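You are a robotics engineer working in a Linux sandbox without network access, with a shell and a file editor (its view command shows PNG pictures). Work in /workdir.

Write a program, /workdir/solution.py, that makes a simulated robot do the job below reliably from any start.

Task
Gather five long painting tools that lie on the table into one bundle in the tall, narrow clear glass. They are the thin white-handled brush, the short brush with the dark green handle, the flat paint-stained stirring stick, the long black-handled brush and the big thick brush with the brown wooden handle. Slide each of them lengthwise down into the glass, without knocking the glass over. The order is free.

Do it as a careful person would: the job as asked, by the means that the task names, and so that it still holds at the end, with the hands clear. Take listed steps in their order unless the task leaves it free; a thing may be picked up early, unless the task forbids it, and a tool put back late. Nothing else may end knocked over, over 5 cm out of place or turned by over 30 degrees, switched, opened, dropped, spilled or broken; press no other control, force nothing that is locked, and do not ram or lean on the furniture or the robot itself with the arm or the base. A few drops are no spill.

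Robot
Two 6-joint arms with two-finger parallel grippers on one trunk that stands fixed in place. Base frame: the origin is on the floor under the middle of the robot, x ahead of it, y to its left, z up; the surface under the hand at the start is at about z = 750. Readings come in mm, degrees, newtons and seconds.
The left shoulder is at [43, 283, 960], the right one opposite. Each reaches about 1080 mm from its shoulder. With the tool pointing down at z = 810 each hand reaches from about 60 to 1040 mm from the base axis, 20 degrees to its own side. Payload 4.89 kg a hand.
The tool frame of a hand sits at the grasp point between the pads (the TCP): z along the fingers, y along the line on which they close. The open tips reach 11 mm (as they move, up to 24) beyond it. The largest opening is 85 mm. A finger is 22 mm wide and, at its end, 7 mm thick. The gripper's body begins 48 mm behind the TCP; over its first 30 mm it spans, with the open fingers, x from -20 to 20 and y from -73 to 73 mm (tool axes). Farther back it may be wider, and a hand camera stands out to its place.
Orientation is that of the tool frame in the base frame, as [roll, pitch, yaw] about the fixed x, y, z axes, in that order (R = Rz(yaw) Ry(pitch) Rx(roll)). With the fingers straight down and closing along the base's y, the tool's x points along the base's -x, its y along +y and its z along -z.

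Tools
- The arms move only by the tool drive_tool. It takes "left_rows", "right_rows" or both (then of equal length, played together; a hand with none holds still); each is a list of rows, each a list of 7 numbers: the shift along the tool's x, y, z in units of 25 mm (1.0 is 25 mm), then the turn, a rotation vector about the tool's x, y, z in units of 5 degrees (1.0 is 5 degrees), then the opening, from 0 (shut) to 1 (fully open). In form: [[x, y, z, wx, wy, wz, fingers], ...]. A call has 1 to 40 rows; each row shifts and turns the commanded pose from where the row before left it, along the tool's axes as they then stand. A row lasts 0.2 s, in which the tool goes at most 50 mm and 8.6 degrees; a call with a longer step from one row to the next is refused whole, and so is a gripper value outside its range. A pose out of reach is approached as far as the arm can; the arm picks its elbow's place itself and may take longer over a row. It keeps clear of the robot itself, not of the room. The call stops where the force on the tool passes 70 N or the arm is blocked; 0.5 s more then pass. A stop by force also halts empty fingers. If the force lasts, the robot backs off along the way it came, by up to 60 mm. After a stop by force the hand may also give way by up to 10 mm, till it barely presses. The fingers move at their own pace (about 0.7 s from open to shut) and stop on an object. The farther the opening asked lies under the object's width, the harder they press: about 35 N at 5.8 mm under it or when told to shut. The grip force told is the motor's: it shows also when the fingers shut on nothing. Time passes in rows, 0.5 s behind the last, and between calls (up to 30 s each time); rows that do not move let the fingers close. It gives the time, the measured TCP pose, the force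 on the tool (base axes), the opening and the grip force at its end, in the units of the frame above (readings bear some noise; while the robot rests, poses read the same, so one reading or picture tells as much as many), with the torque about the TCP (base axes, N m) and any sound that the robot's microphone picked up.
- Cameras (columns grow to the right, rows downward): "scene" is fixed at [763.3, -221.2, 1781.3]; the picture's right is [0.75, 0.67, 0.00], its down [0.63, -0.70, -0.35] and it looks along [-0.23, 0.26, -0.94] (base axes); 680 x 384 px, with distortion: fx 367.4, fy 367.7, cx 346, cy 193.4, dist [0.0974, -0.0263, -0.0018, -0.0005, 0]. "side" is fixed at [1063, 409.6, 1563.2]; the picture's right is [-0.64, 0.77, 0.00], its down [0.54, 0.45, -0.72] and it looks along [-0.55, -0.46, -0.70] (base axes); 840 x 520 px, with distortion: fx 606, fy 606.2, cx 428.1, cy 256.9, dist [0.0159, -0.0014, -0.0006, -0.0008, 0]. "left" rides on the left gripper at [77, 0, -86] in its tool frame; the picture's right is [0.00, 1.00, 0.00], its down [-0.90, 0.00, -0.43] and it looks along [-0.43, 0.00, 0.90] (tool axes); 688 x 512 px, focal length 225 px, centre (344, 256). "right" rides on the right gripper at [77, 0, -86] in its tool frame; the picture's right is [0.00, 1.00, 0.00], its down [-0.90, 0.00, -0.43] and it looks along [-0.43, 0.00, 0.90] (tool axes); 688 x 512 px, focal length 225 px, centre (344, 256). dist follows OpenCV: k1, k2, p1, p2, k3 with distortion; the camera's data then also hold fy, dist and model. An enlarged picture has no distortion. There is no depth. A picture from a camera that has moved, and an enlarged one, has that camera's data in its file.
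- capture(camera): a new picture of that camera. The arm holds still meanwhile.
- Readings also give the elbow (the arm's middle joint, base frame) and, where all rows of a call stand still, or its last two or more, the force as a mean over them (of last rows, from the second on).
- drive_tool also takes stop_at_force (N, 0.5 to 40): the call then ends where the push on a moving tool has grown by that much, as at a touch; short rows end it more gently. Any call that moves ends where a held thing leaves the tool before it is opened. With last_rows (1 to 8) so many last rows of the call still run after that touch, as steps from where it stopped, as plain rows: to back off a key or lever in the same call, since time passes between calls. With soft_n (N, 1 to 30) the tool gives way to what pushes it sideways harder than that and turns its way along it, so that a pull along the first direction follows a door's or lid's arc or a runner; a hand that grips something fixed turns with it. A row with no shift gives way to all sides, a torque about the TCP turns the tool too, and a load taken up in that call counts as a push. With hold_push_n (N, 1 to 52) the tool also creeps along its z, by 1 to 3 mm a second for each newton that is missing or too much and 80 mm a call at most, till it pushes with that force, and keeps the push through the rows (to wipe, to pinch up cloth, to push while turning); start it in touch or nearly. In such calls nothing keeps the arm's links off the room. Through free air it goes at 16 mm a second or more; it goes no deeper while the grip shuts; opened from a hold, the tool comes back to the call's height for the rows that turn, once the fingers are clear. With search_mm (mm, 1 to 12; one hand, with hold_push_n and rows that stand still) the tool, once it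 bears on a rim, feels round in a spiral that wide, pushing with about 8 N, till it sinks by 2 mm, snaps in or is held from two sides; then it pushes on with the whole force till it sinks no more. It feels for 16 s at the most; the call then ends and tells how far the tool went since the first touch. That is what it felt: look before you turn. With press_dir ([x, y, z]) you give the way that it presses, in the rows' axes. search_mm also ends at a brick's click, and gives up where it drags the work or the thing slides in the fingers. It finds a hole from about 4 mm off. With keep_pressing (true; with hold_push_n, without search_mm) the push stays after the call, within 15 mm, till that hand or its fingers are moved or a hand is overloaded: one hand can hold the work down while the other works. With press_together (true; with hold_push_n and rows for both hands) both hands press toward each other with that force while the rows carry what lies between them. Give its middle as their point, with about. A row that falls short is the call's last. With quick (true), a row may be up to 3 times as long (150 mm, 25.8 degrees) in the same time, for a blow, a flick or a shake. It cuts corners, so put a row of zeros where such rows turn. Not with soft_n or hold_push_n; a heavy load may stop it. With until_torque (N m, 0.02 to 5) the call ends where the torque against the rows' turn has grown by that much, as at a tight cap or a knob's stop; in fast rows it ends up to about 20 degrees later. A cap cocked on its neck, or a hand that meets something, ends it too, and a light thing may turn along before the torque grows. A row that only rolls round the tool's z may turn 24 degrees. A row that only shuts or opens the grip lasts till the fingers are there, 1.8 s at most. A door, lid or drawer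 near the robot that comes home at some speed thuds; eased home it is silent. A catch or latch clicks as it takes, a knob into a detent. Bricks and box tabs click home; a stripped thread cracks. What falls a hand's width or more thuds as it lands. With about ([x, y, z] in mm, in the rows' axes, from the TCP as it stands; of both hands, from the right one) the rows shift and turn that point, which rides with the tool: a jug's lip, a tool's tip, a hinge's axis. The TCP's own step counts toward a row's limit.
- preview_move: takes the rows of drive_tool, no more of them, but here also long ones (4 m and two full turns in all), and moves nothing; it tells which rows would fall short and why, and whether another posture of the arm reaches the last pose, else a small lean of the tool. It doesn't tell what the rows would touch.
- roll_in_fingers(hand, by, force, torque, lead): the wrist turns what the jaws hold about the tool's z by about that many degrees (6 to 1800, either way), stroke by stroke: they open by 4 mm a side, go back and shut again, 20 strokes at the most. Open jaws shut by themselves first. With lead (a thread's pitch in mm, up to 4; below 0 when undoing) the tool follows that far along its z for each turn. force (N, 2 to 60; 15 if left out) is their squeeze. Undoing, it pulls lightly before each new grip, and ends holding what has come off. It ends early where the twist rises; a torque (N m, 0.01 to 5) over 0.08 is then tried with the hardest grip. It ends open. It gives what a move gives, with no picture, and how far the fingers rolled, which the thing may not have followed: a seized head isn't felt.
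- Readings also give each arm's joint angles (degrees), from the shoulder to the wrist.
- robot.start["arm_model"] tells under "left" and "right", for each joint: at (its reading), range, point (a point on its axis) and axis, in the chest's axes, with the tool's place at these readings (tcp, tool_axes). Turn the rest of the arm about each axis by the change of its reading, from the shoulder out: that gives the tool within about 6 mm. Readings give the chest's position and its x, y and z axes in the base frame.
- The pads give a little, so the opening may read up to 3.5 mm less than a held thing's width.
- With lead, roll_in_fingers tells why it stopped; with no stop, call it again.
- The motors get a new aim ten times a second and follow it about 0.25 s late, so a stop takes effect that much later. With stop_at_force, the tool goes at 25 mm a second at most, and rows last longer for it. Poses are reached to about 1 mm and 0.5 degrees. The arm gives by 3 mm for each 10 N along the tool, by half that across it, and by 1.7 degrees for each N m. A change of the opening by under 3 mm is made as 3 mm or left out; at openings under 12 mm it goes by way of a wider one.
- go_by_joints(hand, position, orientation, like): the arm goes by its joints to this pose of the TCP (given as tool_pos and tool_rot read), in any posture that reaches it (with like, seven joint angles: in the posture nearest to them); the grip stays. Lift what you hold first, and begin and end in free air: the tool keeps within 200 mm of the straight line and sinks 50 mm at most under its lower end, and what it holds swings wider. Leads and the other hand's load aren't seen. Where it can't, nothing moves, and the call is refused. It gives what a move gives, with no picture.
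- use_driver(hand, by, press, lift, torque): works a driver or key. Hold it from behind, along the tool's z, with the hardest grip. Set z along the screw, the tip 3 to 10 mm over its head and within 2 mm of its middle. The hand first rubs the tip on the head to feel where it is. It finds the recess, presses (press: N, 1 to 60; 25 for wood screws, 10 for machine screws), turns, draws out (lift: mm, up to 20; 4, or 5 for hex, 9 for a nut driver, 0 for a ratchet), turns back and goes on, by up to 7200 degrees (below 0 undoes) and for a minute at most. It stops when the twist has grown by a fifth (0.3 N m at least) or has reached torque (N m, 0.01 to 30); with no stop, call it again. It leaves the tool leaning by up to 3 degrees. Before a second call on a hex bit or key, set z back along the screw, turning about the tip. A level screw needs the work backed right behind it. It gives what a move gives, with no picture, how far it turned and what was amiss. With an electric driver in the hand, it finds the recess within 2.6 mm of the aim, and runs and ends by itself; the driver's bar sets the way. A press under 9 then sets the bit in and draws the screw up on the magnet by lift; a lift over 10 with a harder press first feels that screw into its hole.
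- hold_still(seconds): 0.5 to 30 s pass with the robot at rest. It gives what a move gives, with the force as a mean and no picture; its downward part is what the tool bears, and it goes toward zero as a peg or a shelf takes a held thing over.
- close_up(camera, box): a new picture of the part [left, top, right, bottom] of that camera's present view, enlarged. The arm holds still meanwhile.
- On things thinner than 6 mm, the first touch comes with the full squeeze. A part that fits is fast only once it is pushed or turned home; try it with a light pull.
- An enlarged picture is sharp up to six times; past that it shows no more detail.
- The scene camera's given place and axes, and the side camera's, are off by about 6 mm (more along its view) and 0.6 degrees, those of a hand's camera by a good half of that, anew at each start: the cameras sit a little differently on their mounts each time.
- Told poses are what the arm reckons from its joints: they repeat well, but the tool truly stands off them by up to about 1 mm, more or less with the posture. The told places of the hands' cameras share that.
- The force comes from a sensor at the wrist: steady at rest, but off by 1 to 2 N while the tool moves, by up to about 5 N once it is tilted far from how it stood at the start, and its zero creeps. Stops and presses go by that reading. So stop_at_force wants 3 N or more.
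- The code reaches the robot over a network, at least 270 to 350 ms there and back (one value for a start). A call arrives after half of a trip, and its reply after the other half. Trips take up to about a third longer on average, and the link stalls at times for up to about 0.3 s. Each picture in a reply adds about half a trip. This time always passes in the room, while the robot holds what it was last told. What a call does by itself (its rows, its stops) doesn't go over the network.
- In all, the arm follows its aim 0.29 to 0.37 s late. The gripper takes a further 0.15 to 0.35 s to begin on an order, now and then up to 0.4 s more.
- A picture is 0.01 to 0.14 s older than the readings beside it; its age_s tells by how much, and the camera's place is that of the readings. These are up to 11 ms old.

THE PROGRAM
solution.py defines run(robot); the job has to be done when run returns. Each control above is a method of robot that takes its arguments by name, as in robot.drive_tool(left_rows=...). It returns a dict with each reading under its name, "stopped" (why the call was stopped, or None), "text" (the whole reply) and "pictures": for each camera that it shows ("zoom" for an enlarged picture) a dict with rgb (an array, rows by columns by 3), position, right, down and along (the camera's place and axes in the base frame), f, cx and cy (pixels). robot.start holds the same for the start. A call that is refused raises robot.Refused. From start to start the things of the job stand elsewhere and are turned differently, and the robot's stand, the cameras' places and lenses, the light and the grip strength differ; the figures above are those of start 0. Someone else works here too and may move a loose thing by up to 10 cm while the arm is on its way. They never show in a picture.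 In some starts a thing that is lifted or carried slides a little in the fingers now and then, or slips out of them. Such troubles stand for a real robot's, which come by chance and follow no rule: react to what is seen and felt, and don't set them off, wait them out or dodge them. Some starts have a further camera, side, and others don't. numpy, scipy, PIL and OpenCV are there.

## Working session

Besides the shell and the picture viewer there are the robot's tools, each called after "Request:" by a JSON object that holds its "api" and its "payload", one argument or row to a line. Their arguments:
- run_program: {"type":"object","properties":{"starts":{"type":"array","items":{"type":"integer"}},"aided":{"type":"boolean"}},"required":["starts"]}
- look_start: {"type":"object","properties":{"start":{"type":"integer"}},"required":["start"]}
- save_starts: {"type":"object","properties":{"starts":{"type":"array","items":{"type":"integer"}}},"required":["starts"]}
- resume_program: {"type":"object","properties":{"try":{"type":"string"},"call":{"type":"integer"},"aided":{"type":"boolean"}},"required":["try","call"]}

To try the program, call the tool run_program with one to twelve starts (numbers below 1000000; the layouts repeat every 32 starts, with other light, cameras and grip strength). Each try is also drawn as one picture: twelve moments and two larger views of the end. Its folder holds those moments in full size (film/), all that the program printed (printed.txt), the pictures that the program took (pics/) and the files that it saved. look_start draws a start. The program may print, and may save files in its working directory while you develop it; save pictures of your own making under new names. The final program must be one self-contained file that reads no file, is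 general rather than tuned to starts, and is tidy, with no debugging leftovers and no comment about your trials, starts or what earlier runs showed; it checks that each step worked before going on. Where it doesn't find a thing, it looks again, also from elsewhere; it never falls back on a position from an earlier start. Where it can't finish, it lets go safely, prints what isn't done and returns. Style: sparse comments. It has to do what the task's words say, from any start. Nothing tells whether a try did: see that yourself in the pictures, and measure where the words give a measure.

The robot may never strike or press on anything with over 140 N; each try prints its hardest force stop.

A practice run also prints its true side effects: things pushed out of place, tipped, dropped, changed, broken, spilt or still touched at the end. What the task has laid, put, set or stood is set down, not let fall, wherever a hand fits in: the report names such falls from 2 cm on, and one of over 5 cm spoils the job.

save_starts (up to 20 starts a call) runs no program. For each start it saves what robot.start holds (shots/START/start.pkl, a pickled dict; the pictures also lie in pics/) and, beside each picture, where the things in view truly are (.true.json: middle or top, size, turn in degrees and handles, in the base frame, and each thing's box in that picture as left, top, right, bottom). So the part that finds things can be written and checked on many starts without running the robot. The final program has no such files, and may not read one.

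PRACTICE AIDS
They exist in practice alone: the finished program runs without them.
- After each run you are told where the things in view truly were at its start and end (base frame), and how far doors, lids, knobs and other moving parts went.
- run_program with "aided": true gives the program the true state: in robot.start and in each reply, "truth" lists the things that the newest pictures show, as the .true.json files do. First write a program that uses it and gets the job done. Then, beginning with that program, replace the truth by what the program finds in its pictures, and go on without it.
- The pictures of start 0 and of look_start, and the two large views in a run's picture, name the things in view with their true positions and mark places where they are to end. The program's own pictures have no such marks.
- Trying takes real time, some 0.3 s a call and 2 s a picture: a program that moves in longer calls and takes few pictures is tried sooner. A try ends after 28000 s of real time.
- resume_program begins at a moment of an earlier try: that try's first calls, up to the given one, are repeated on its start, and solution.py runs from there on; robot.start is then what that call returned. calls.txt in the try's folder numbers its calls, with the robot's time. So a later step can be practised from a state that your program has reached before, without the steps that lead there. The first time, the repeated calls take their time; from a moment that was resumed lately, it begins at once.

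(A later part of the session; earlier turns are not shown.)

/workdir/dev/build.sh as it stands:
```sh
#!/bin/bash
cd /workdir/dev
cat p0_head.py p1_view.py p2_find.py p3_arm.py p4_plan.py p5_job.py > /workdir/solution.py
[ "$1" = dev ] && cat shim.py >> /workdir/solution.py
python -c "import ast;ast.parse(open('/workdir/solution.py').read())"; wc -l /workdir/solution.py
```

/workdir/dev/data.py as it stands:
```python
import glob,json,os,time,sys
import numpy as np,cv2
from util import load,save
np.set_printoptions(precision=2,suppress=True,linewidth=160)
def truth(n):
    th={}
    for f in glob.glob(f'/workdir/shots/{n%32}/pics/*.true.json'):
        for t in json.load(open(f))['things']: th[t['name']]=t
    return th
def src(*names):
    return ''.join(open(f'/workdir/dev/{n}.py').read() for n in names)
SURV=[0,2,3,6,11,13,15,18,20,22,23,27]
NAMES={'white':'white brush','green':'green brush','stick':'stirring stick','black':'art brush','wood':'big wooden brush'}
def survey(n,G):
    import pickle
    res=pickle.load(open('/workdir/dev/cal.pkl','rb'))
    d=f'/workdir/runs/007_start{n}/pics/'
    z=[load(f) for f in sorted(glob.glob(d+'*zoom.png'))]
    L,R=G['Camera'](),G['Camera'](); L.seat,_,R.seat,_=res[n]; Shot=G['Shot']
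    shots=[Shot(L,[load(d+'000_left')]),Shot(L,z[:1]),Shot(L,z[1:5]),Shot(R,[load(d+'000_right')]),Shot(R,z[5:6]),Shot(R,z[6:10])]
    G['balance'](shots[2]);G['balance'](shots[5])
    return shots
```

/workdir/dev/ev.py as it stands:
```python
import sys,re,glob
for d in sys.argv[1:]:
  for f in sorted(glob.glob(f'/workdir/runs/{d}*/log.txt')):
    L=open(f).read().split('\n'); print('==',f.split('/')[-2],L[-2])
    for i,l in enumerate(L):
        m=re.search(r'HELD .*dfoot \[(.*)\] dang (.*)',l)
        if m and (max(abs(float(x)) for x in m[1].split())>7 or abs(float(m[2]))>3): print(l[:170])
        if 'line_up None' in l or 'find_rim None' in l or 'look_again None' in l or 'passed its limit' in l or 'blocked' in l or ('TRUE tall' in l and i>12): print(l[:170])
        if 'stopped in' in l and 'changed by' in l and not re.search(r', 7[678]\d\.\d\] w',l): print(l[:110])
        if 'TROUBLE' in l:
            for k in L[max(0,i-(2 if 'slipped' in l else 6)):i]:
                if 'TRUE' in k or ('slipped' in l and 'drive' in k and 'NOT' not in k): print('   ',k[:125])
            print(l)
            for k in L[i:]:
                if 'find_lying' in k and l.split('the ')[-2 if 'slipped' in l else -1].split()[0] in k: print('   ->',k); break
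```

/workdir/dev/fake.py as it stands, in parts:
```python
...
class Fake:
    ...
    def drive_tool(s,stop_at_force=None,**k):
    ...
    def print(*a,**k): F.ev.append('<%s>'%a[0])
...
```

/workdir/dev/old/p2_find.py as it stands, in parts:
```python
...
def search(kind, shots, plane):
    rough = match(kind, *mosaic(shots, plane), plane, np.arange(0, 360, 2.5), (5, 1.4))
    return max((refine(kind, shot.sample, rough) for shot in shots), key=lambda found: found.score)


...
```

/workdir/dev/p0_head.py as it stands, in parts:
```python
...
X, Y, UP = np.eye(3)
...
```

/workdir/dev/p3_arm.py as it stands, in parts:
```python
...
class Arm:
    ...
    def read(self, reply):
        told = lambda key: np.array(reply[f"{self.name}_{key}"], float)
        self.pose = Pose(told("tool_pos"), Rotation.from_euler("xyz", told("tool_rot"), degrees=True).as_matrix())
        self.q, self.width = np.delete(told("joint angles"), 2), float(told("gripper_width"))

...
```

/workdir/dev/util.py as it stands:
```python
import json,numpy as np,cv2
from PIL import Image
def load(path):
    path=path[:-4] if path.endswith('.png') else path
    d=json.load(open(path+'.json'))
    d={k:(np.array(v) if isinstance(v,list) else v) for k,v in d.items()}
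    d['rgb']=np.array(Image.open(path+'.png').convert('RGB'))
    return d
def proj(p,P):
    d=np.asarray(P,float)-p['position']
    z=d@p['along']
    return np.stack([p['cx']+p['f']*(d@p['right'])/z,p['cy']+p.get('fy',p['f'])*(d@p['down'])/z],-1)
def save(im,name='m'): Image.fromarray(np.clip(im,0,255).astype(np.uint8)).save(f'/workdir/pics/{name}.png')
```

View /workdir/pics/m2.png

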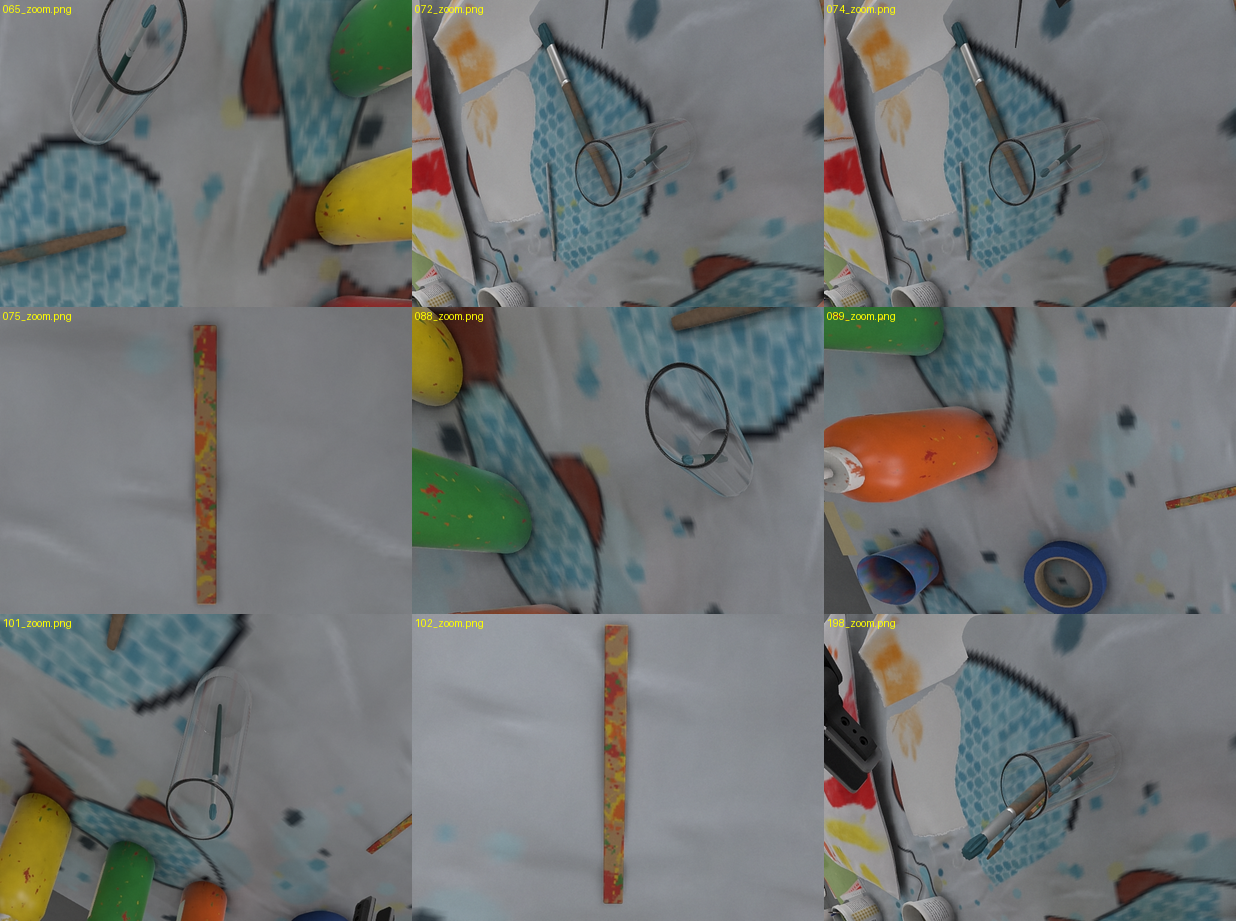

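View /workdir/pics/m.png

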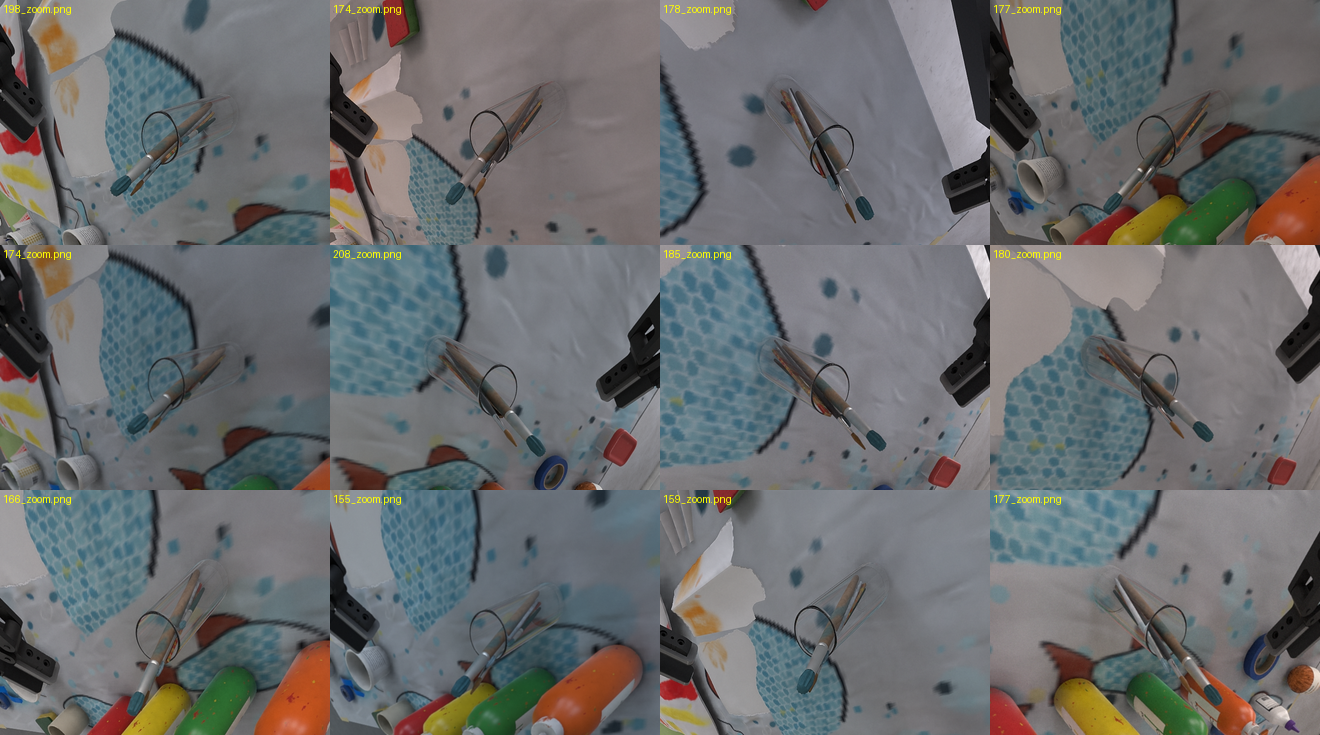

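```bash
cd /workdir/dev && cat > t_m.py <<'EOF'
from data import *
G={}; exec(src('p0_head','p1_view','p2_find'),G)
for n in ('075','102'):
    s=G['Shot'](G['Camera'](),[load(f'/workdir/runs/021_start1024/pics/{n}_zoom')]); G['balance'](s)
    k=G['KINDS'][1]; r=G['find_lying'](k,[s],G['Plane'](np.array([605,248,753.]),(200,200),1))
    print(n,r.score,r.foot+75*r.axis,G['bearing'](r.axis),s.told[0])
EOF
python t_m.py; ls ../runs/021_start1024/film
```

```text
075 0.51887625 [603.21 251.21 753.  ] -169.0 [604.8 248.8 973. ]
102 0.52997386 [604.72 344.07 753.  ] 12.499999999999998 [605.4 344.4 974.3]
00_0s.png
01_16s.png
02_71s.png
03_93s.png
04_121s.png
05_147s.png
06_213s.png
07_290s.png
08_347s.png
09_439s.png
10_517s.png
11_583s.png
```

Request:
{"api": "run_program", "payload": {
  "starts": [1421,1454,1487,1520,1554,1587,1620,1653,1686,1719]
}}

```text
start 1421: the program ran to its end; ended at 663 s after 198 calls; force stops 0; side effects: none; picture: runs/022_start1421/film.png
truly, at the start (base frame, mm): white brush middle [780.0, -126.0, 753.0], turned -21.0 degrees; tall glass middle [775.0, 206.0, 825.0], turned -58.0 degrees; green brush middle [770.0, -153.0, 753.0], turned -13.0 degrees; stirring stick middle [617.0, 353.0, 752.0], turned -99.0 degrees; art brush middle [385.0, 245.0, 755.0], turned -103.0 degrees; big wooden brush middle [864.0, 13.0, 756.0], turned -40.0 degrees; orange paint pump middle [994.0, 325.0, 988.0], slid to -0.0 (shut 0.0, open 13.0); folded kitchen paper middle [488.0, -124.0, 762.0], its own corners [[528.0, -278.0, 751.0], [552.0, -4.0, 750.0], [414.0, 27.0, 750.0], [427.0, -239.0, 750.0]], 100% lying open
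truly, at the end (base frame, mm): white brush middle [783.0, 206.0, 851.0], turned 27.0 degrees; tall glass middle [775.0, 206.0, 825.0], turned -58.0 degrees; green brush middle [781.0, 214.0, 823.0], turned 41.0 degrees; stirring stick middle [785.0, 205.0, 837.0], turned 34.0 degrees; art brush middle [782.0, 219.0, 871.0], turned 22.0 degrees; big wooden brush middle [782.0, 208.0, 886.0], turned 18.0 degrees; foam paint roller middle [380.0, -577.0, 815.0], turned 92.0 degrees; roller head middle [380.0, -640.0, 827.0], turned to -1.6 degrees (shut 0.0, open 360.0); painted paper cushion middle [579.0, -567.0, 785.0]
truly, parts that move: orange paint pump slides from 0 (shut) to 13 (open) mm: -0 at the start, -0 to -0 on the way, -0 at the end; green paint pump slides from 0 (shut) to 13 (open) mm: -0 at the start, -0 to -0 on the way, -0 at the end; yellow paint pump slides from 0 (shut) to 13 (open) mm: -0 at the start, -0 to -0 on the way, -0 at the end; red paint pump slides from 0 (shut) to 13 (open) mm: -0 at the start, -0 to -0 on the way, -0 at the end; roller head turns from 0 (shut) to 360 (open) degrees: -1.6 at the start, -1.6 to -1.6 on the way, -1.6 at the end
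Trying again: the black brush slipped out of the fingers.
Trying again: the big wooden brush slipped out of the fingers.
All five tools stand in the glass.

start 1454: the program ran to its end; ended at 605 s after 182 calls; force stops 0; side effects: none; picture: runs/022_start1454/film.png
truly, at the start (base frame, mm): white brush middle [680.0, -226.0, 753.0], turned -21.0 degrees; tall glass middle [523.0, 59.0, 825.0], turned -13.0 degrees; green brush middle [670.0, -253.0, 753.0], turned -13.0 degrees; stirring stick middle [518.0, 193.0, 752.0], turned 174.0 degrees; art brush middle [385.0, 194.0, 755.0], turned -90.0 degrees; big wooden brush middle [731.0, -117.0, 756.0], turned -159.0 degrees; folded kitchen paper middle [388.0, -224.0, 762.0], its own corners [[428.0, -378.0, 751.0], [452.0, -104.0, 750.0], [314.0, -73.0, 750.0], [327.0, -339.0, 750.0]], 100% lying open; used kitchen paper middle [558.0, -327.0, 751.0], its own corners [[448.0, -388.0, 750.0], [653.0, -445.0, 750.0], [669.0, -245.0, 758.0], [481.0, -178.0, 750.0]], 100% lying open; orange paint pump middle [894.0, 225.0, 988.0], slid to -0.0 (shut 0.0, open 13.0); pleated white paper middle [267.0, -207.0, 756.0], its own corners [[291.0, -268.0, 750.0], [299.0, -180.0, 750.0], [245.0, -128.0, 750.0], [238.0, -246.0, 752.0]], 87% lying open
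truly, at the end (base frame, mm): white brush middle [524.0, 73.0, 850.0], turned 33.0 degrees; tall glass middle [523.0, 59.0, 825.0], turned -13.0 degrees; green brush middle [535.0, 59.0, 824.0], turned 18.0 degrees; stirring stick middle [532.0, 58.0, 837.0], turned 0.0 degrees; art brush middle [534.0, 70.0, 873.0], turned 31.0 degrees; big wooden brush middle [536.0, 59.0, 884.0], turned 15.0 degrees; lid middle [620.0, 640.0, 809.0], turned 90.0 degrees
truly, parts that move: orange paint pump slides from 0 (shut) to 13 (open) mm: -0 at the start, -0 to -0 on the way, -0 at the end; green paint pump slides from 0 (shut) to 13 (open) mm: -0 at the start, -0 to -0 on the way, -0 at the end; yellow paint pump slides from 0 (shut) to 13 (open) mm: -0 at the start, -0 to -0 on the way, -0 at the end; red paint pump slides from 0 (shut) to 13 (open) mm: -0 at the start, -0 to -0 on the way, -0 at the end
Trying again: the stirring stick slipped out of the fingers.
Trying again: the white brush slipped out of the fingers.
All five tools stand in the glass.

start 1487: the program ran to its end; ended at 484 s after 146 calls; force stops 0; side effects: none; picture: runs/022_start1487/film.png
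truly, at the start (base frame, mm): white brush middle [730.0, -126.0, 753.0], turned -21.0 degrees; tall glass middle [842.0, 193.0, 825.0], turned 103.0 degrees; green brush middle [720.0, -153.0, 753.0], turned -13.0 degrees; stirring stick middle [746.0, 359.0, 752.0], turned 84.0 degrees; art brush middle [311.0, 257.0, 755.0], turned -81.0 degrees; big wooden brush middle [592.0, -27.0, 756.0], turned 179.0 degrees; orange paint pump middle [944.0, 325.0, 988.0], slid to -0.0 (shut 0.0, open 13.0); green paint pump middle [974.0, 190.0, 988.0], slid to -0.0 (shut 0.0, open 13.0); folded kitchen paper middle [438.0, -124.0, 762.0], its own corners [[478.0, -278.0, 751.0], [502.0, -4.0, 750.0], [363.0, 27.0, 750.0], [377.0, -239.0, 751.0]], 100% lying open; orange paint bottle middle [930.0, 325.0, 851.0], turned 90.0 degrees; used kitchen paper middle [608.0, -227.0, 751.0], its own corners [[498.0, -288.0, 750.0], [703.0, -345.0, 750.0], [719.0, -145.0, 758.0], [531.0, -78.0, 750.0]], 100% lying open; green paint bottle middle [960.0, 190.0, 851.0], turned 90.0 degrees
truly, at the end (base frame, mm): white brush middle [851.0, 185.0, 850.0], turned 3.0 degrees; tall glass middle [842.0, 193.0, 825.0], turned 103.0 degrees; green brush middle [850.0, 201.0, 824.0], turned 57.0 degrees; stirring stick middle [848.0, 200.0, 837.0], turned -155.0 degrees; art brush middle [857.0, 193.0, 872.0], turned 10.0 degrees; big wooden brush middle [852.0, 200.0, 885.0], turned 14.0 degrees; foam paint roller middle [330.0, -577.0, 815.0], turned 92.0 degrees; painted paper cushion middle [529.0, -567.0, 785.0]; roller head middle [330.0, -640.0, 827.0], turned to -1.6 degrees (shut 0.0, open 360.0)
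truly, parts that move: orange paint pump slides from 0 (shut) to 13 (open) mm: -0 at the start, -0 to -0 on the way, -0 at the end; green paint pump slides from 0 (shut) to 13 (open) mm: -0 at the start, -0 to -0 on the way, -0 at the end; yellow paint pump slides from 0 (shut) to 13 (open) mm: -0 at the start, -0 to -0 on the way, -0 at the end; red paint pump slides from 0 (shut) to 13 (open) mm: -0 at the start, -0 to -0 on the way, -0 at the end; roller head turns from 0 (shut) to 360 (open) degrees: -1.6 at the start, -1.6 to -1.6 on the way, -1.6 at the end
All five tools stand in the glass.

start 1520: the program ran to its end; ended at 650 s after 198 calls; force stops 0; side effects: none; picture: runs/022_start1520/film.png
truly, at the start (base frame, mm): white brush middle [680.0, -126.0, 753.0], turned -21.0 degrees; tall glass middle [787.0, 65.0, 825.0], turned 20.0 degrees; green brush middle [670.0, -153.0, 753.0], turned -13.0 degrees; stirring stick middle [554.0, 293.0, 752.0], turned 133.0 degrees; art brush middle [359.0, 294.0, 755.0], turned 67.0 degrees; big wooden brush middle [644.0, 65.0, 756.0], turned -100.0 degrees; used kitchen paper middle [558.0, -227.0, 751.0], its own corners [[448.0, -288.0, 750.0], [653.0, -345.0, 750.0], [669.0, -145.0, 758.0], [481.0, -78.0, 750.0]], 100% lying open; folded kitchen paper middle [388.0, -124.0, 762.0], its own corners [[428.0, -278.0, 751.0], [452.0, -4.0, 750.0], [314.0, 27.0, 750.0], [327.0, -239.0, 750.0]], 100% lying open; orange paint pump middle [894.0, 325.0, 988.0], slid to -0.0 (shut 0.0, open 13.0)
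truly, at the end (base frame, mm): white brush middle [796.0, 70.0, 850.0], turned 28.0 degrees; tall glass middle [787.0, 65.0, 825.0], turned 20.0 degrees; green brush middle [786.0, 76.0, 824.0], turned 95.0 degrees; stirring stick middle [798.0, 62.0, 837.0], turned -160.0 degrees; art brush middle [798.0, 57.0, 871.0], turned -2.0 degrees; big wooden brush middle [795.0, 70.0, 885.0], turned 6.0 degrees; painted paper cushion middle [479.0, -567.0, 785.0]; foam paint roller middle [280.0, -577.0, 815.0], turned 92.0 degrees
truly, parts that move: orange paint pump slides from 0 (shut) to 13 (open) mm: -0 at the start, -0 to -0 on the way, -0 at the end; green paint pump slides from 0 (shut) to 13 (open) mm: -0 at the start, -0 to -0 on the way, -0 at the end; yellow paint pump slides from 0 (shut) to 13 (open) mm: -0 at the start, -0 to -0 on the way, -0 at the end; red paint pump slides from 0 (shut) to 13 (open) mm: -0 at the start, -0 to -0 on the way, -0 at the end
Trying again: the green brush slipped out of the fingers.
Trying again: the black brush slipped out of the fingers.
All five tools stand in the glass.

start 1554: the program ran to its end; ended at 525 s after 155 calls; force stops 0; side effects: none; picture: runs/022_start1554/film.png
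truly, at the start (base frame, mm): white brush middle [780.0, -126.0, 753.0], turned -21.0 degrees; tall glass middle [504.0, 104.0, 825.0], turned -22.0 degrees; green brush middle [770.0, -153.0, 753.0], turned -13.0 degrees; stirring stick middle [493.0, 325.0, 752.0], turned 95.0 degrees; art brush middle [340.0, 236.0, 755.0], turned -76.0 degrees; big wooden brush middle [851.0, 99.0, 756.0], turned -65.0 degrees
truly, at the end (base frame, mm): white brush middle [516.0, 97.0, 851.0], turned 1.0 degrees; tall glass middle [504.0, 104.0, 825.0], turned -22.0 degrees; green brush middle [506.0, 116.0, 824.0], turned 83.0 degrees; stirring stick middle [515.0, 103.0, 837.0], turned -151.0 degrees; art brush middle [514.0, 116.0, 873.0], turned 24.0 degrees; big wooden brush middle [517.0, 104.0, 885.0], turned 12.0 degrees; foam paint roller middle [380.0, -577.0, 815.0], turned 92.0 degrees; roller head middle [380.0, -640.0, 827.0], turned to -1.6 degrees (shut 0.0, open 360.0); painted paper cushion middle [579.0, -567.0, 785.0]
truly, parts that move: orange paint pump slides from 0 (shut) to 13 (open) mm: -0 at the start, -0 to -0 on the way, -0 at the end; green paint pump slides from 0 (shut) to 13 (open) mm: -0 at the start, -0 to -0 on the way, -0 at the end; yellow paint pump slides from 0 (shut) to 13 (open) mm: -0 at the start, -0 to -0 on the way, -0 at the end; red paint pump slides from 0 (shut) to 13 (open) mm: -0 at the start, -0 to -0 on the way, -0 at the end; roller head turns from 0 (shut) to 360 (open) degrees: -1.6 at the start, -1.6 to -1.6 on the way, -1.6 at the end
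All five tools stand in the glass.

start 1587: the program ran to its end; ended at 429 s after 131 calls; force stops 0; side effects: none; picture: runs/022_start1587/film.png
truly, at the start (base frame, mm): white brush middle [730.0, -126.0, 753.0], turned -21.0 degrees; tall glass middle [746.0, 235.0, 825.0], turned 141.0 degrees; green brush middle [720.0, -153.0, 753.0], turned -13.0 degrees; stirring stick middle [678.0, 110.0, 752.0], turned -169.0 degrees; art brush middle [388.0, 197.0, 755.0], turned 169.0 degrees; big wooden brush middle [559.0, 60.0, 756.0], turned 2.0 degrees; folded kitchen paper middle [438.0, -124.0, 762.0], its own corners [[478.0, -278.0, 751.0], [502.0, -4.0, 750.0], [364.0, 27.0, 750.0], [377.0, -239.0, 750.0]], 100% lying open; used kitchen paper middle [608.0, -227.0, 751.0], its own corners [[498.0, -288.0, 750.0], [703.0, -345.0, 750.0], [719.0, -145.0, 758.0], [531.0, -78.0, 750.0]], 100% lying open
truly, at the end (base frame, mm): white brush middle [754.0, 236.0, 851.0], turned 23.0 degrees; tall glass middle [746.0, 235.0, 825.0], turned 141.0 degrees; green brush middle [757.0, 238.0, 824.0], turned 24.0 degrees; stirring stick middle [755.0, 239.0, 837.0], turned 29.0 degrees; art brush middle [760.0, 231.0, 871.0], turned 22.0 degrees; big wooden brush middle [753.0, 235.0, 885.0], turned 11.0 degrees; foam paint roller middle [330.0, -577.0, 815.0], turned 92.0 degrees; painted paper cushion middle [529.0, -567.0, 785.0]; roller head middle [330.0, -640.0, 827.0], turned to -1.6 degrees (shut 0.0, open 360.0)
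truly, parts that move: orange paint pump slides from 0 (shut) to 13 (open) mm: -0 at the start, -0 to -0 on the way, -0 at the end; green paint pump slides from 0 (shut) to 13 (open) mm: -0 at the start, -0 to -0 on the way, -0 at the end; yellow paint pump slides from 0 (shut) to 13 (open) mm: -0 at the start, -0 to -0 on the way, -0 at the end; red paint pump slides from 0 (shut) to 13 (open) mm: -0 at the start, -0 to -0 on the way, -0 at the end; roller head turns from 0 (shut) to 360 (open) degrees: -1.6 at the start, -1.6 to -1.6 on the way, -1.6 at the end
All five tools stand in the glass.

start 1620: the program ran to its end; ended at 890 s after 277 calls; force stops 0; side effects: none; picture: runs/022_start1620/film.png
truly, at the start (base frame, mm): white brush middle [780.0, -176.0, 753.0], turned -21.0 degrees; tall glass middle [684.0, 193.0, 825.0], turned 77.0 degrees; green brush middle [770.0, -203.0, 753.0], turned -13.0 degrees; stirring stick middle [674.0, 282.0, 752.0], turned -25.0 degrees; art brush middle [635.0, -16.0, 755.0], turned 111.0 degrees; big wooden brush middle [884.0, -12.0, 756.0], turned 117.0 degrees; folded kitchen paper middle [488.0, -174.0, 762.0], its own corners [[528.0, -328.0, 751.0], [552.0, -54.0, 750.0], [414.0, -23.0, 750.0], [427.0, -289.0, 750.0]], 100% lying open
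truly, at the end (base frame, mm): white brush middle [696.0, 186.0, 851.0], turned -6.0 degrees; tall glass middle [684.0, 193.0, 825.0], turned 77.0 degrees; green brush middle [679.0, 204.0, 824.0], turned 117.0 degrees; stirring stick middle [696.0, 192.0, 838.0], turned -155.0 degrees; art brush middle [693.0, 204.0, 871.0], turned 20.0 degrees; big wooden brush middle [696.0, 195.0, 884.0], turned 19.0 degrees; foam paint roller middle [380.0, -627.0, 815.0], turned 92.0 degrees
truly, parts that move: orange paint pump slides from 0 (shut) to 13 (open) mm: -0 at the start, -0 to -0 on the way, -0 at the end; green paint pump slides from 0 (shut) to 13 (open) mm: -0 at the start, -0 to -0 on the way, -0 at the end; yellow paint pump slides from 0 (shut) to 13 (open) mm: -0 at the start, -0 to -0 on the way, -0 at the end; red paint pump slides from 0 (shut) to 13 (open) mm: -0 at the start, -0 to -0 on the way, -0 at the end
Trying again: the big wooden brush slipped out of the fingers.
Trying again: the big wooden brush slipped out of the fingers.
Trying again: the big wooden brush has been moved.
Trying again: the big wooden brush slipped out of the fingers.
Trying again: the big wooden brush slipped out of the fingers.
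Trying again: the big wooden brush slipped out of the fingers.
All five tools stand in the glass.

start 1653: the program ran to its end; ended at 521 s after 150 calls; force stops 0; side effects: none; picture: runs/022_start1653/film.png
truly, at the start (base frame, mm): white brush middle [730.0, -176.0, 753.0], turned -21.0 degrees; tall glass middle [489.0, 174.0, 825.0], turned -10.0 degrees; green brush middle [720.0, -203.0, 753.0], turned -13.0 degrees; stirring stick middle [599.0, 187.0, 752.0], turned -156.0 degrees; art brush middle [367.0, 209.0, 755.0], turned 73.0 degrees; big wooden brush middle [737.0, 38.0, 756.0], turned -96.0 degrees; folded kitchen paper middle [438.0, -174.0, 762.0], its own corners [[478.0, -328.0, 751.0], [502.0, -54.0, 750.0], [364.0, -23.0, 750.0], [377.0, -289.0, 750.0]], 100% lying open; used kitchen paper middle [608.0, -277.0, 751.0], its own corners [[498.0, -338.0, 750.0], [703.0, -395.0, 750.0], [719.0, -195.0, 758.0], [531.0, -128.0, 750.0]], 100% lying open
truly, at the end (base frame, mm): white brush middle [501.0, 170.0, 850.0], turned 15.0 degrees; tall glass middle [489.0, 174.0, 825.0], turned -10.0 degrees; green brush middle [498.0, 179.0, 823.0], turned 46.0 degrees; stirring stick middle [496.0, 179.0, 837.0], turned -160.0 degrees; art brush middle [499.0, 179.0, 873.0], turned -4.0 degrees; big wooden brush middle [501.0, 168.0, 884.0], turned -5.0 degrees; foam paint roller middle [330.0, -627.0, 815.0], turned 92.0 degrees; painted paper cushion middle [529.0, -617.0, 785.0]
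truly, parts that move: orange paint pump slides from 0 (shut) to 13 (open) mm: -0 at the start, -0 to -0 on the way, -0 at the end; green paint pump slides from 0 (shut) to 13 (open) mm: -0 at the start, -0 to -0 on the way, -0 at the end; yellow paint pump slides from 0 (shut) to 13 (open) mm: -0 at the start, -0 to -0 on the way, -0 at the end; red paint pump slides from 0 (shut) to 13 (open) mm: -0 at the start, -0 to -0 on the way, -0 at the end
All five tools stand in the glass.

start 1686: the program ran to its end; ended at 654 s after 200 calls; force stops 0; side effects: none; picture: runs/022_start1686/film.png
truly, at the start (base frame, mm): white brush middle [730.0, -176.0, 753.0], turned -21.0 degrees; tall glass middle [622.0, 20.0, 825.0], turned 5.0 degrees; green brush middle [720.0, -203.0, 753.0], turned -13.0 degrees; stirring stick middle [740.0, 94.0, 752.0], turned 84.0 degrees; art brush middle [495.0, 322.0, 755.0], turned -9.0 degrees; big wooden brush middle [684.0, 25.0, 756.0], turned 92.0 degrees; orange paint pump middle [944.0, 275.0, 988.0], slid to -0.0 (shut 0.0, open 13.0); folded kitchen paper middle [438.0, -174.0, 762.0], its own corners [[478.0, -328.0, 751.0], [502.0, -54.0, 750.0], [364.0, -23.0, 750.0], [377.0, -289.0, 750.0]], 100% lying open; orange paint bottle middle [930.0, 275.0, 851.0], turned 90.0 degrees; green paint pump middle [974.0, 140.0, 988.0], slid to -0.0 (shut 0.0, open 13.0); used kitchen paper middle [608.0, -277.0, 751.0], its own corners [[498.0, -338.0, 750.0], [703.0, -395.0, 750.0], [719.0, -195.0, 758.0], [531.0, -128.0, 750.0]], 100% lying open; masking tape middle [830.0, 470.0, 762.0], turned 90.0 degrees; pleated white paper middle [317.0, -157.0, 756.0], its own corners [[341.0, -218.0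, 750.0], [349.0, -130.0, 750.0], [295.0, -78.0, 750.0], [288.0, -196.0, 752.0]], 87% lying open
truly, at the end (base frame, mm): white brush middle [632.0, 12.0, 851.0], turned -10.0 degrees; tall glass middle [622.0, 20.0, 825.0], turned 5.0 degrees; green brush middle [632.0, 25.0, 823.0], turned 36.0 degrees; stirring stick middle [631.0, 22.0, 837.0], turned 18.0 degrees; art brush middle [633.0, 20.0, 871.0], turned -14.0 degrees; big wooden brush middle [631.0, 4.0, 884.0], turned -26.0 degrees; foam paint roller middle [330.0, -627.0, 815.0], turned 92.0 degrees; painted paper cushion middle [529.0, -617.0, 785.0]
truly, parts that move: orange paint pump slides from 0 (shut) to 13 (open) mm: -0 at the start, -0 to -0 on the way, -0 at the end; green paint pump slides from 0 (shut) to 13 (open) mm: -0 at the start, -0 to -0 on the way, -0 at the end; yellow paint pump slides from 0 (shut) to 13 (open) mm: -0 at the start, -0 to -0 on the way, -0 at the end; red paint pump slides from 0 (shut) to 13 (open) mm: -0 at the start, -0 to -0 on the way, -0 at the end
Trying again: the green brush slipped out of the fingers.
Trying again: the fingers missed the big wooden brush.
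All five tools stand in the glass.

start 1719: the program ran to its end; ended at 534 s after 165 calls; force stops 0; side effects: none; picture: runs/022_start1719/film.png
truly, at the start (base frame, mm): white brush middle [680.0, -176.0, 753.0], turned -21.0 degrees; tall glass middle [589.0, 257.0, 825.0], turned -165.0 degrees; green brush middle [670.0, -203.0, 753.0], turned -13.0 degrees; stirring stick middle [574.0, 407.0, 752.0], turned -23.0 degrees; art brush middle [277.0, 339.0, 755.0], turned -122.0 degrees; big wooden brush middle [637.0, 2.0, 756.0], turned -179.0 degrees; folded kitchen paper middle [388.0, -174.0, 762.0], its own corners [[428.0, -328.0, 751.0], [452.0, -54.0, 750.0], [314.0, -23.0, 750.0], [327.0, -289.0, 750.0]], 100% lying open; orange paint pump middle [894.0, 275.0, 988.0], slid to -0.0 (shut 0.0, open 13.0)
truly, at the end (base frame, mm): white brush middle [601.0, 252.0, 851.0], turned 8.0 degrees; tall glass middle [589.0, 257.0, 825.0], turned -165.0 degrees; green brush middle [598.0, 247.0, 824.0], turned -49.0 degrees; stirring stick middle [598.0, 263.0, 837.0], turned -157.0 degrees; art brush middle [600.0, 261.0, 872.0], turned -1.0 degrees; big wooden brush middle [602.0, 247.0, 884.0], turned -6.0 degrees; painted paper cushion middle [480.0, -617.0, 785.0]
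truly, parts that move: orange paint pump slides from 0 (shut) to 13 (open) mm: -0 at the start, -0 to -0 on the way, -0 at the end; green paint pump slides from 0 (shut) to 13 (open) mm: -0 at the start, -0 to -0 on the way, -0 at the end; yellow paint pump slides from 0 (shut) to 13 (open) mm: -0 at the start, -0 to -0 on the way, -0 at the end; red paint pump slides from 0 (shut) to 13 (open) mm: -0 at the start, -0 to -0 on the way, -0 at the end
Trying again: the black brush has been moved.
All five tools stand in the glass.
```

```bash
cd /workdir/dev && ./build.sh dev
```

```text
1197 /workdir/solution.py
```

Request:
{"api": "run_program", "payload": {
  "starts": [1620,1686],
  "aided": true
}}

```text
start 1620: the program ran to its end; ended at 648 s after 190 calls; force stops 0; side effects: none; picture: runs/023_start1620/film.png
truly, at the start (base frame, mm): white brush middle [780.0, -176.0, 753.0], turned -21.0 degrees; tall glass middle [684.0, 193.0, 825.0], turned 77.0 degrees; green brush middle [770.0, -203.0, 753.0], turned -13.0 degrees; stirring stick middle [674.0, 282.0, 752.0], turned -25.0 degrees; art brush middle [635.0, -16.0, 755.0], turned 111.0 degrees; big wooden brush middle [884.0, -12.0, 756.0], turned 117.0 degrees; folded kitchen paper middle [488.0, -174.0, 762.0], its own corners [[528.0, -328.0, 751.0], [552.0, -54.0, 750.0], [414.0, -23.0, 750.0], [427.0, -289.0, 750.0]], 100% lying open
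truly, at the end (base frame, mm): white brush middle [692.0, 200.0, 850.0], turned 12.0 degrees; tall glass middle [684.0, 193.0, 825.0], turned 77.0 degrees; green brush middle [694.0, 189.0, 823.0], turned -32.0 degrees; stirring stick middle [693.0, 189.0, 837.0], turned 148.0 degrees; art brush middle [696.0, 193.0, 870.0], turned 2.0 degrees; big wooden brush middle [692.0, 186.0, 886.0], turned 9.0 degrees; foam paint roller middle [380.0, -627.0, 815.0], turned 92.0 degrees
truly, parts that move: orange paint pump slides from 0 (shut) to 13 (open) mm: -0 at the start, -0 to -0 on the way, -0 at the end; green paint pump slides from 0 (shut) to 13 (open) mm: -0 at the start, -0 to -0 on the way, -0 at the end; yellow paint pump slides from 0 (shut) to 13 (open) mm: -0 at the start, -0 to -0 on the way, -0 at the end; red paint pump slides from 0 (shut) to 13 (open) mm: -0 at the start, -0 to -0 on the way, -0 at the end
Trying again: the green brush lies beside the glass.
All five tools stand in the glass.

start 1686: the program ran to its end; ended at 473 s after 150 calls; force stops 0; side effects: none; picture: runs/023_start1686/film.png
truly, at the start (base frame, mm): white brush middle [730.0, -176.0, 753.0], turned -21.0 degrees; tall glass middle [622.0, 20.0, 825.0], turned 5.0 degrees; green brush middle [720.0, -203.0, 753.0], turned -13.0 degrees; stirring stick middle [740.0, 94.0, 752.0], turned 84.0 degrees; art brush middle [495.0, 322.0, 755.0], turned -9.0 degrees; big wooden brush middle [684.0, 25.0, 756.0], turned 92.0 degrees; orange paint pump middle [944.0, 275.0, 988.0], slid to -0.0 (shut 0.0, open 13.0); folded kitchen paper middle [438.0, -174.0, 762.0], its own corners [[478.0, -328.0, 751.0], [502.0, -54.0, 750.0], [364.0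, -23.0, 750.0], [377.0, -289.0, 750.0]], 100% lying open; orange paint bottle middle [930.0, 275.0, 851.0], turned 90.0 degrees; green paint pump middle [974.0, 140.0, 988.0], slid to -0.0 (shut 0.0, open 13.0); used kitchen paper middle [608.0, -277.0, 751.0], its own corners [[498.0, -338.0, 750.0], [703.0, -395.0, 750.0], [719.0, -195.0, 758.0], [531.0, -128.0, 750.0]], 100% lying open; masking tape middle [830.0, 470.0, 762.0], turned 90.0 degrees; pleated white paper middle [317.0, -157.0, 756.0], its own corners [[341.0, -218.0, 750.0], [349.0, -130.0, 750.0], [295.0, -78.0, 750.0], [288.0, -196.0, 752.0]], 87% lying open
truly, at the end (base frame, mm): white brush middle [630.0, 14.0, 851.0], turned -14.0 degrees; tall glass middle [622.0, 20.0, 825.0], turned 5.0 degrees; green brush middle [630.0, 29.0, 824.0], turned 63.0 degrees; stirring stick middle [632.0, 17.0, 837.0], turned -2.0 degrees; art brush middle [634.0, 28.0, 871.0], turned -2.0 degrees; big wooden brush middle [631.0, 20.0, 885.0], turned -1.0 degrees; foam paint roller middle [330.0, -627.0, 815.0], turned 92.0 degrees
truly, parts that move: orange paint pump slides from 0 (shut) to 13 (open) mm: -0 at the start, -0 to -0 on the way, -0 at the end; green paint pump slides from 0 (shut) to 13 (open) mm: -0 at the start, -0 to -0 on the way, -0 at the end; yellow paint pump slides from 0 (shut) to 13 (open) mm: -0 at the start, -0 to -0 on the way, -0 at the end; red paint pump slides from 0 (shut) to 13 (open) mm: -0 at the start, -0 to -0 on the way, -0 at the end
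All five tools stand in the glass.
```

```bash
cd /workdir/dev && python ev.py 023 | cut -c1-150; cd ../runs/022_start1620; python - <<'EOF'
L=[l.split() for l in open('calls.txt') if l[0].isdigit()]
out=[];prev=None
for l in L:
    if int(l[0])<105: continue
    out.append(('D%s(%.0f)'%(l[0],float(l[1]))) if 'drive' in l[3] else 'c')
print(' '.join(out))
EOF
cd /workdir/dev; cat > t_m.py <<'EOF'
from data import *
G={}; exec(src('p0_head','p1_view','p2_find'),G)
Z=sorted(glob.glob('/workdir/runs/022_start1620/pics/*_zoom.png'))
k=G['KINDS'][4]
for z in Z[-110:]:
    p=load(z)
    if p['position'][2]<1030:
        s=G['Shot'](G['Camera'](),[p]); G['balance'](s)
        r=G['find_lying'](k,[s],G['Plane'](G['at_height'](p['position'],756),(300,300),1))
        R=s.told[1]@G['CAMERA_AXES'].T; tcp=s.told[0]-R@G['CAMERA_AT']; tip=tcp+R[:,2]*24
        print(z[-12:],'%.2f'%r.score,(r.foot+123*r.axis).round(),round(G['bearing'](r.axis)),'z',R[:,2],'reach',round((tip-r.foot)@r.axis))
EOF
python t_m.py
```

```text
== 023_start1620 190  647.5 cpu 208
     31  108.0     drive r 28 [718.2, 120.4, 1098.9] w 0.0 F [-0.3, 5.0, -4.3] stopped in row 18 (right hand): the held thing lef
     31  108.0       TRUE green brush [877.0, 143.0, 753.0] yaw 35.0 tilt 69 [749.0, 757.0]
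 31  108.0 TROUBLE the green brush slipped out of the fingers
   ->  43  123.2 find_lying green brush 0.64 c=[878.1 143.2 753. ] az 35.6 el 0.0
 43  123.2 TROUBLE the green brush lies beside the glass
112  398.1 find_raised HELD stirring stick 0.46 c=[ 678.   197.  1020.2] az 172.8 el 83.7 dfoot [13.4 -2.3 -4.5] dang -6.0
== 023_start1686 150  473.2 cpu 146
 66  219.2 find_raised HELD stirring stick 0.42 c=[ 609.6   22.  1015.8] az -26.4 el 89.2 dfoot [ 1.2  0.  -8.5] dang 0.6
 90  287.1 find_raised HELD white brush 0.56 c=[ 611.9   19.6 1053.4] az -175.3 el 86.0 dfoot [ 9.8 -0.2 -1.3] dang -4.0
 92  291.5 find_raised HELD white brush 0.48 c=[ 606.4   18.4 1018.7] az -103.5 el 89.5 dfoot [ 0.7 -0.1  8. ] dang -0.0
115  357.5 find_raised HELD black brush 0.57 c=[ 607.1   22.5 1031.7] az 177.1 el 87.3 dfoot [ 7.1 -0.1 -0.5] dang -2.6
138  431.6 find_raised HELD big wooden brush 0.55 c=[ 610.    21.3 1162.3] az 177.3 el 87.3 dfoot [ 9.9 -0.1  0.7] dang 2.6
D105(350) D106(352) D107(354) D108(356) D109(367) D110(368) c D112(374) c D114(379) c D116(387) D117(389) D118(391) D119(393) c D121(402) c D123(406) c c D126(412) D127(416) D128(419) D129(421) D130(423) D131(425) D132(427) D133(434) D134(443) D135(444) c c c c c c c c D144(471) D145(480) c D147(483) c c c D151(493) D152(497) D153(500) D154(501) D155(502) D156(504) D157(506) D158(512) D159(522) D160(524) c c c c c c c c D169(548) D170(557) c D172(561) c c c D176(569) c D178(573) c c D181(579) D182(583) D183(586) D184(587) D185(589) D186(591) D187(597) D188(607) D189(609) c c c c c c c c D198(636) D199(641) c D201(645) c c D204(651) D205(655) D206(658) D207(660) D208(662) D209(664) D210(665) D211(672) D212(678) c c c c c c c c D221(705) D222(710) c D224(714) c c D227(720) D228(724) D229(726) D230(728) D231(730) D232(732) D233(739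) D234(745) c c c c c c c c D243(770) D244(779) c D246(782) c c D249(789) D250(793) D251(795) D252(797) D253(799) D254(807) D255(816) c D257(824) c D259(830) c D261(838) D262(840) D263(842) D264(844) c D266(853) D267(860) c c c c c c c c D276(884) D277(890)
032_zoom.png 0.28 [ 805. -187.  756.] 160 z [-0.33  0.08 -0.94] reach 113
075_zoom.png 0.21 [541. 348. 756.] 153 z [ 0.16 -0.08 -0.98] reach 32
104_zoom.png 0.33 [ 786. -180.  756.] 160 z [-0.17  0.06 -0.98] reach 77
130_zoom.png 0.31 [637.  -7. 756.] 110 z [ 0.06 -0.17 -0.98] reach 166
155_zoom.png 0.48 [890. -16. 756.] 117 z [ 0.27 -0.06 -0.96] reach 188
182_zoom.png 0.47 [901.  -7. 756.] 110 z [ 0.27 -0.08 -0.96] reach 184
183_zoom.png 0.48 [902.  -9. 756.] 110 z [ 0.27 -0.08 -0.96] reach 186
210_zoom.png 0.46 [901.  -3. 756.] 110 z [ 0.21  0.05 -0.98] reach 191
211_zoom.png 0.46 [901.  -2. 756.] 110 z [ 0.21  0.05 -0.98] reach 191
216_zoom.png 0.47 [904.  -5. 756.] 107 z [ 0.27 -0.09 -0.96] reach 171
241_zoom.png 0.47 [890.  -1. 756.] 112 z [-0.13 -0.25 -0.96] reach 194
266_zoom.png 0.43 [877.  -3. 756.] 110 z [-0.14 -0.24 -0.96] reach 184
289_zoom.png 0.45 [874.  -9. 756.] 110 z [ 0.26 -0.09 -0.96] reach 188
```

```bash
cd /workdir/dev && cat > t_roll.py <<'EOF'
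import glob,re,collections,sys
C=collections.defaultdict(collections.Counter)
for f in sorted(sum((glob.glob(f'/workdir/runs/{p}*/log.txt') for p in sys.argv[1:]),[])):
    L=open(f).read().split('\n'); cur=None
    def flush(res):
        if cur:
            C[(cur['k'],cur['roll']!=0)][res]+=1
            if cur['roll'] or res=='lift slip': print(f.split('/')[-2],cur,res)
    for l in L:
        m=re.search(r"plan (\w+).* cost (\S+) \('(\w+)', (\d+), (-?\d+), (-?\d+), (-?\d+)\) (\w+)",l)
        if m:
            flush('ok'); cur=dict(k=m[1],cost=m[2],reach=m[4],tilt=m[5],roll=int(m[6]),detour=m[8]!='None',w=None,n=0)
        if cur and ' drive ' in l and 'NOT' not in l:
            w=float(re.search(r' w (\S+)',l)[1])
            if cur['w'] is None and re.search(r'drive \w 5 ',l) and w<15 and re.search(r', 7[78]\d\.\d\] w',l): cur['w']=w
            elif cur['w'] is not None: cur['n']+=1
        if cur and 'TROUBLE' in l:
            flush(('lift slip' if cur['n']<=2 else 'later slip') if 'slipped' in l else 'other'); cur=None
    flush('ok')
for k in sorted(C): print(k,dict(C[k]))
EOF
python t_roll.py 012 016 017 019 020 023
```

```text
012_start88 {'k': 'white', 'cost': '1.5', 'reach': '150', 'tilt': '10', 'roll': 0, 'detour': False, 'w': 5.7, 'n': 2} lift slip
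012_start88 {'k': 'big', 'cost': '10.6', 'reach': '212', 'tilt': '30', 'roll': 1, 'detour': False, 'w': 12.2, 'n': 13} ok
016_start130 {'k': 'stirring', 'cost': '0.4', 'reach': '142', 'tilt': '10', 'roll': 0, 'detour': False, 'w': 11.9, 'n': 2} lift slip
016_start163 {'k': 'big', 'cost': '5.0', 'reach': '195', 'tilt': '20', 'roll': 1, 'detour': False, 'w': 0.0, 'n': 0} other
016_start163 {'k': 'big', 'cost': '12.8', 'reach': '195', 'tilt': '10', 'roll': 1, 'detour': False, 'w': 12.4, 'n': 14} ok
016_start297 {'k': 'green', 'cost': '5.1', 'reach': '106', 'tilt': '30', 'roll': 0, 'detour': False, 'w': 6.1, 'n': 2} lift slip
017_start398 {'k': 'stirring', 'cost': '1.1', 'reach': '142', 'tilt': '10', 'roll': 0, 'detour': False, 'w': 11.8, 'n': 2} lift slip
017_start464 {'k': 'green', 'cost': '4.4', 'reach': '106', 'tilt': '30', 'roll': 0, 'detour': False, 'w': 6.0, 'n': 2} lift slip
017_start464 {'k': 'green', 'cost': '6.1', 'reach': '106', 'tilt': '30', 'roll': 0, 'detour': False, 'w': 6.0, 'n': 1} lift slip
017_start464 {'k': 'big', 'cost': '10.3', 'reach': '160', 'tilt': '10', 'roll': 1, 'detour': False, 'w': 12.5, 'n': 14} ok
017_start497 {'k': 'stirring', 'cost': '0.4', 'reach': '142', 'tilt': '10', 'roll': 0, 'detour': False, 'w': 12.1, 'n': 2} lift slip
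017_start564 {'k': 'big', 'cost': '5.4', 'reach': '195', 'tilt': '10', 'roll': -1, 'detour': False, 'w': 12.5, 'n': 11} ok
019_start629 {'k': 'big', 'cost': '1.4', 'reach': '195', 'tilt': '20', 'roll': 0, 'detour': False, 'w': 13.5, 'n': 2} lift slip
019_start629 {'k': 'big', 'cost': '3.6', 'reach': '195', 'tilt': '20', 'roll': 0, 'detour': False, 'w': 13.5, 'n': 2} lift slip
019_start730 {'k': 'black', 'cost': '4.4', 'reach': '175', 'tilt': '10', 'roll': -1, 'detour': False, 'w': 6.9, 'n': 14} ok
019_start797 {'k': 'green', 'cost': '10.3', 'reach': '75', 'tilt': '0', 'roll': 0, 'detour': True, 'w': 5.9, 'n': 2} lift slip
019_start797 {'k': 'big', 'cost': '3.1', 'reach': '195', 'tilt': '20', 'roll': -1, 'detour': False, 'w': 11.9, 'n': 11} ok
023_start1620 {'k': 'big', 'cost': '5.4', 'reach': '195', 'tilt': '10', 'roll': -1, 'detour': False, 'w': 12.5, 'n': 11} ok
('big', False) {'ok': 27, 'later slip': 5, 'lift slip': 2}
('big', True) {'ok': 6, 'other': 1}
('black', False) {'ok': 34}
('black', True) {'ok': 1}
('green', False) {'ok': 35, 'lift slip': 4, 'later slip': 4}
('stirring', False) {'ok': 33, 'other': 8, 'lift slip': 3, 'later slip': 1}
('white', False) {'ok': 34, 'lift slip': 1, 'later slip': 3}
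```

```bash
cd /workdir/dev && cat p0_head.py p1_view.py p2_find.py p3_arm.py p4_plan.py p5_job.py > ../solution.py && cat >> ../solution.py <<'EOF'

def run(robot):
    np.set_printoptions(precision=1, suppress=True)
    def show(tag, r):
        h = min(("left", "right"), key=lambda h: r[h + "_tool_pos"][2])
        t = [(t["centre"], t.get("yaw"), t.get("tilt"), t.get("foot_top_z")) for t in r.get("truth") or [] if t["name"] == "big wooden brush"]
        print(tag, h, r[h + "_tool_pos"], r[h + "_tool_rot"], "w", r[h + "_gripper_width"], r[h + "_finger_force"], r[h + "_ft_force"], t)
        return h
    h = show("start", robot.start)
    R = Rotation.from_euler("xyz", robot.start[h + "_tool_rot"], degrees=True).as_matrix()
    show("closed", robot.drive_tool(**{h + "_rows": [[0] * 7] * 5}))
    for d in (7, 7, 7, 20, 20, 20, 20):
        show("up", robot.drive_tool(**{h + "_rows": [[*(R.T @ UP * d / 25), 0, 0, 0, 0]]}))
EOF
```

```text
(no output)
```

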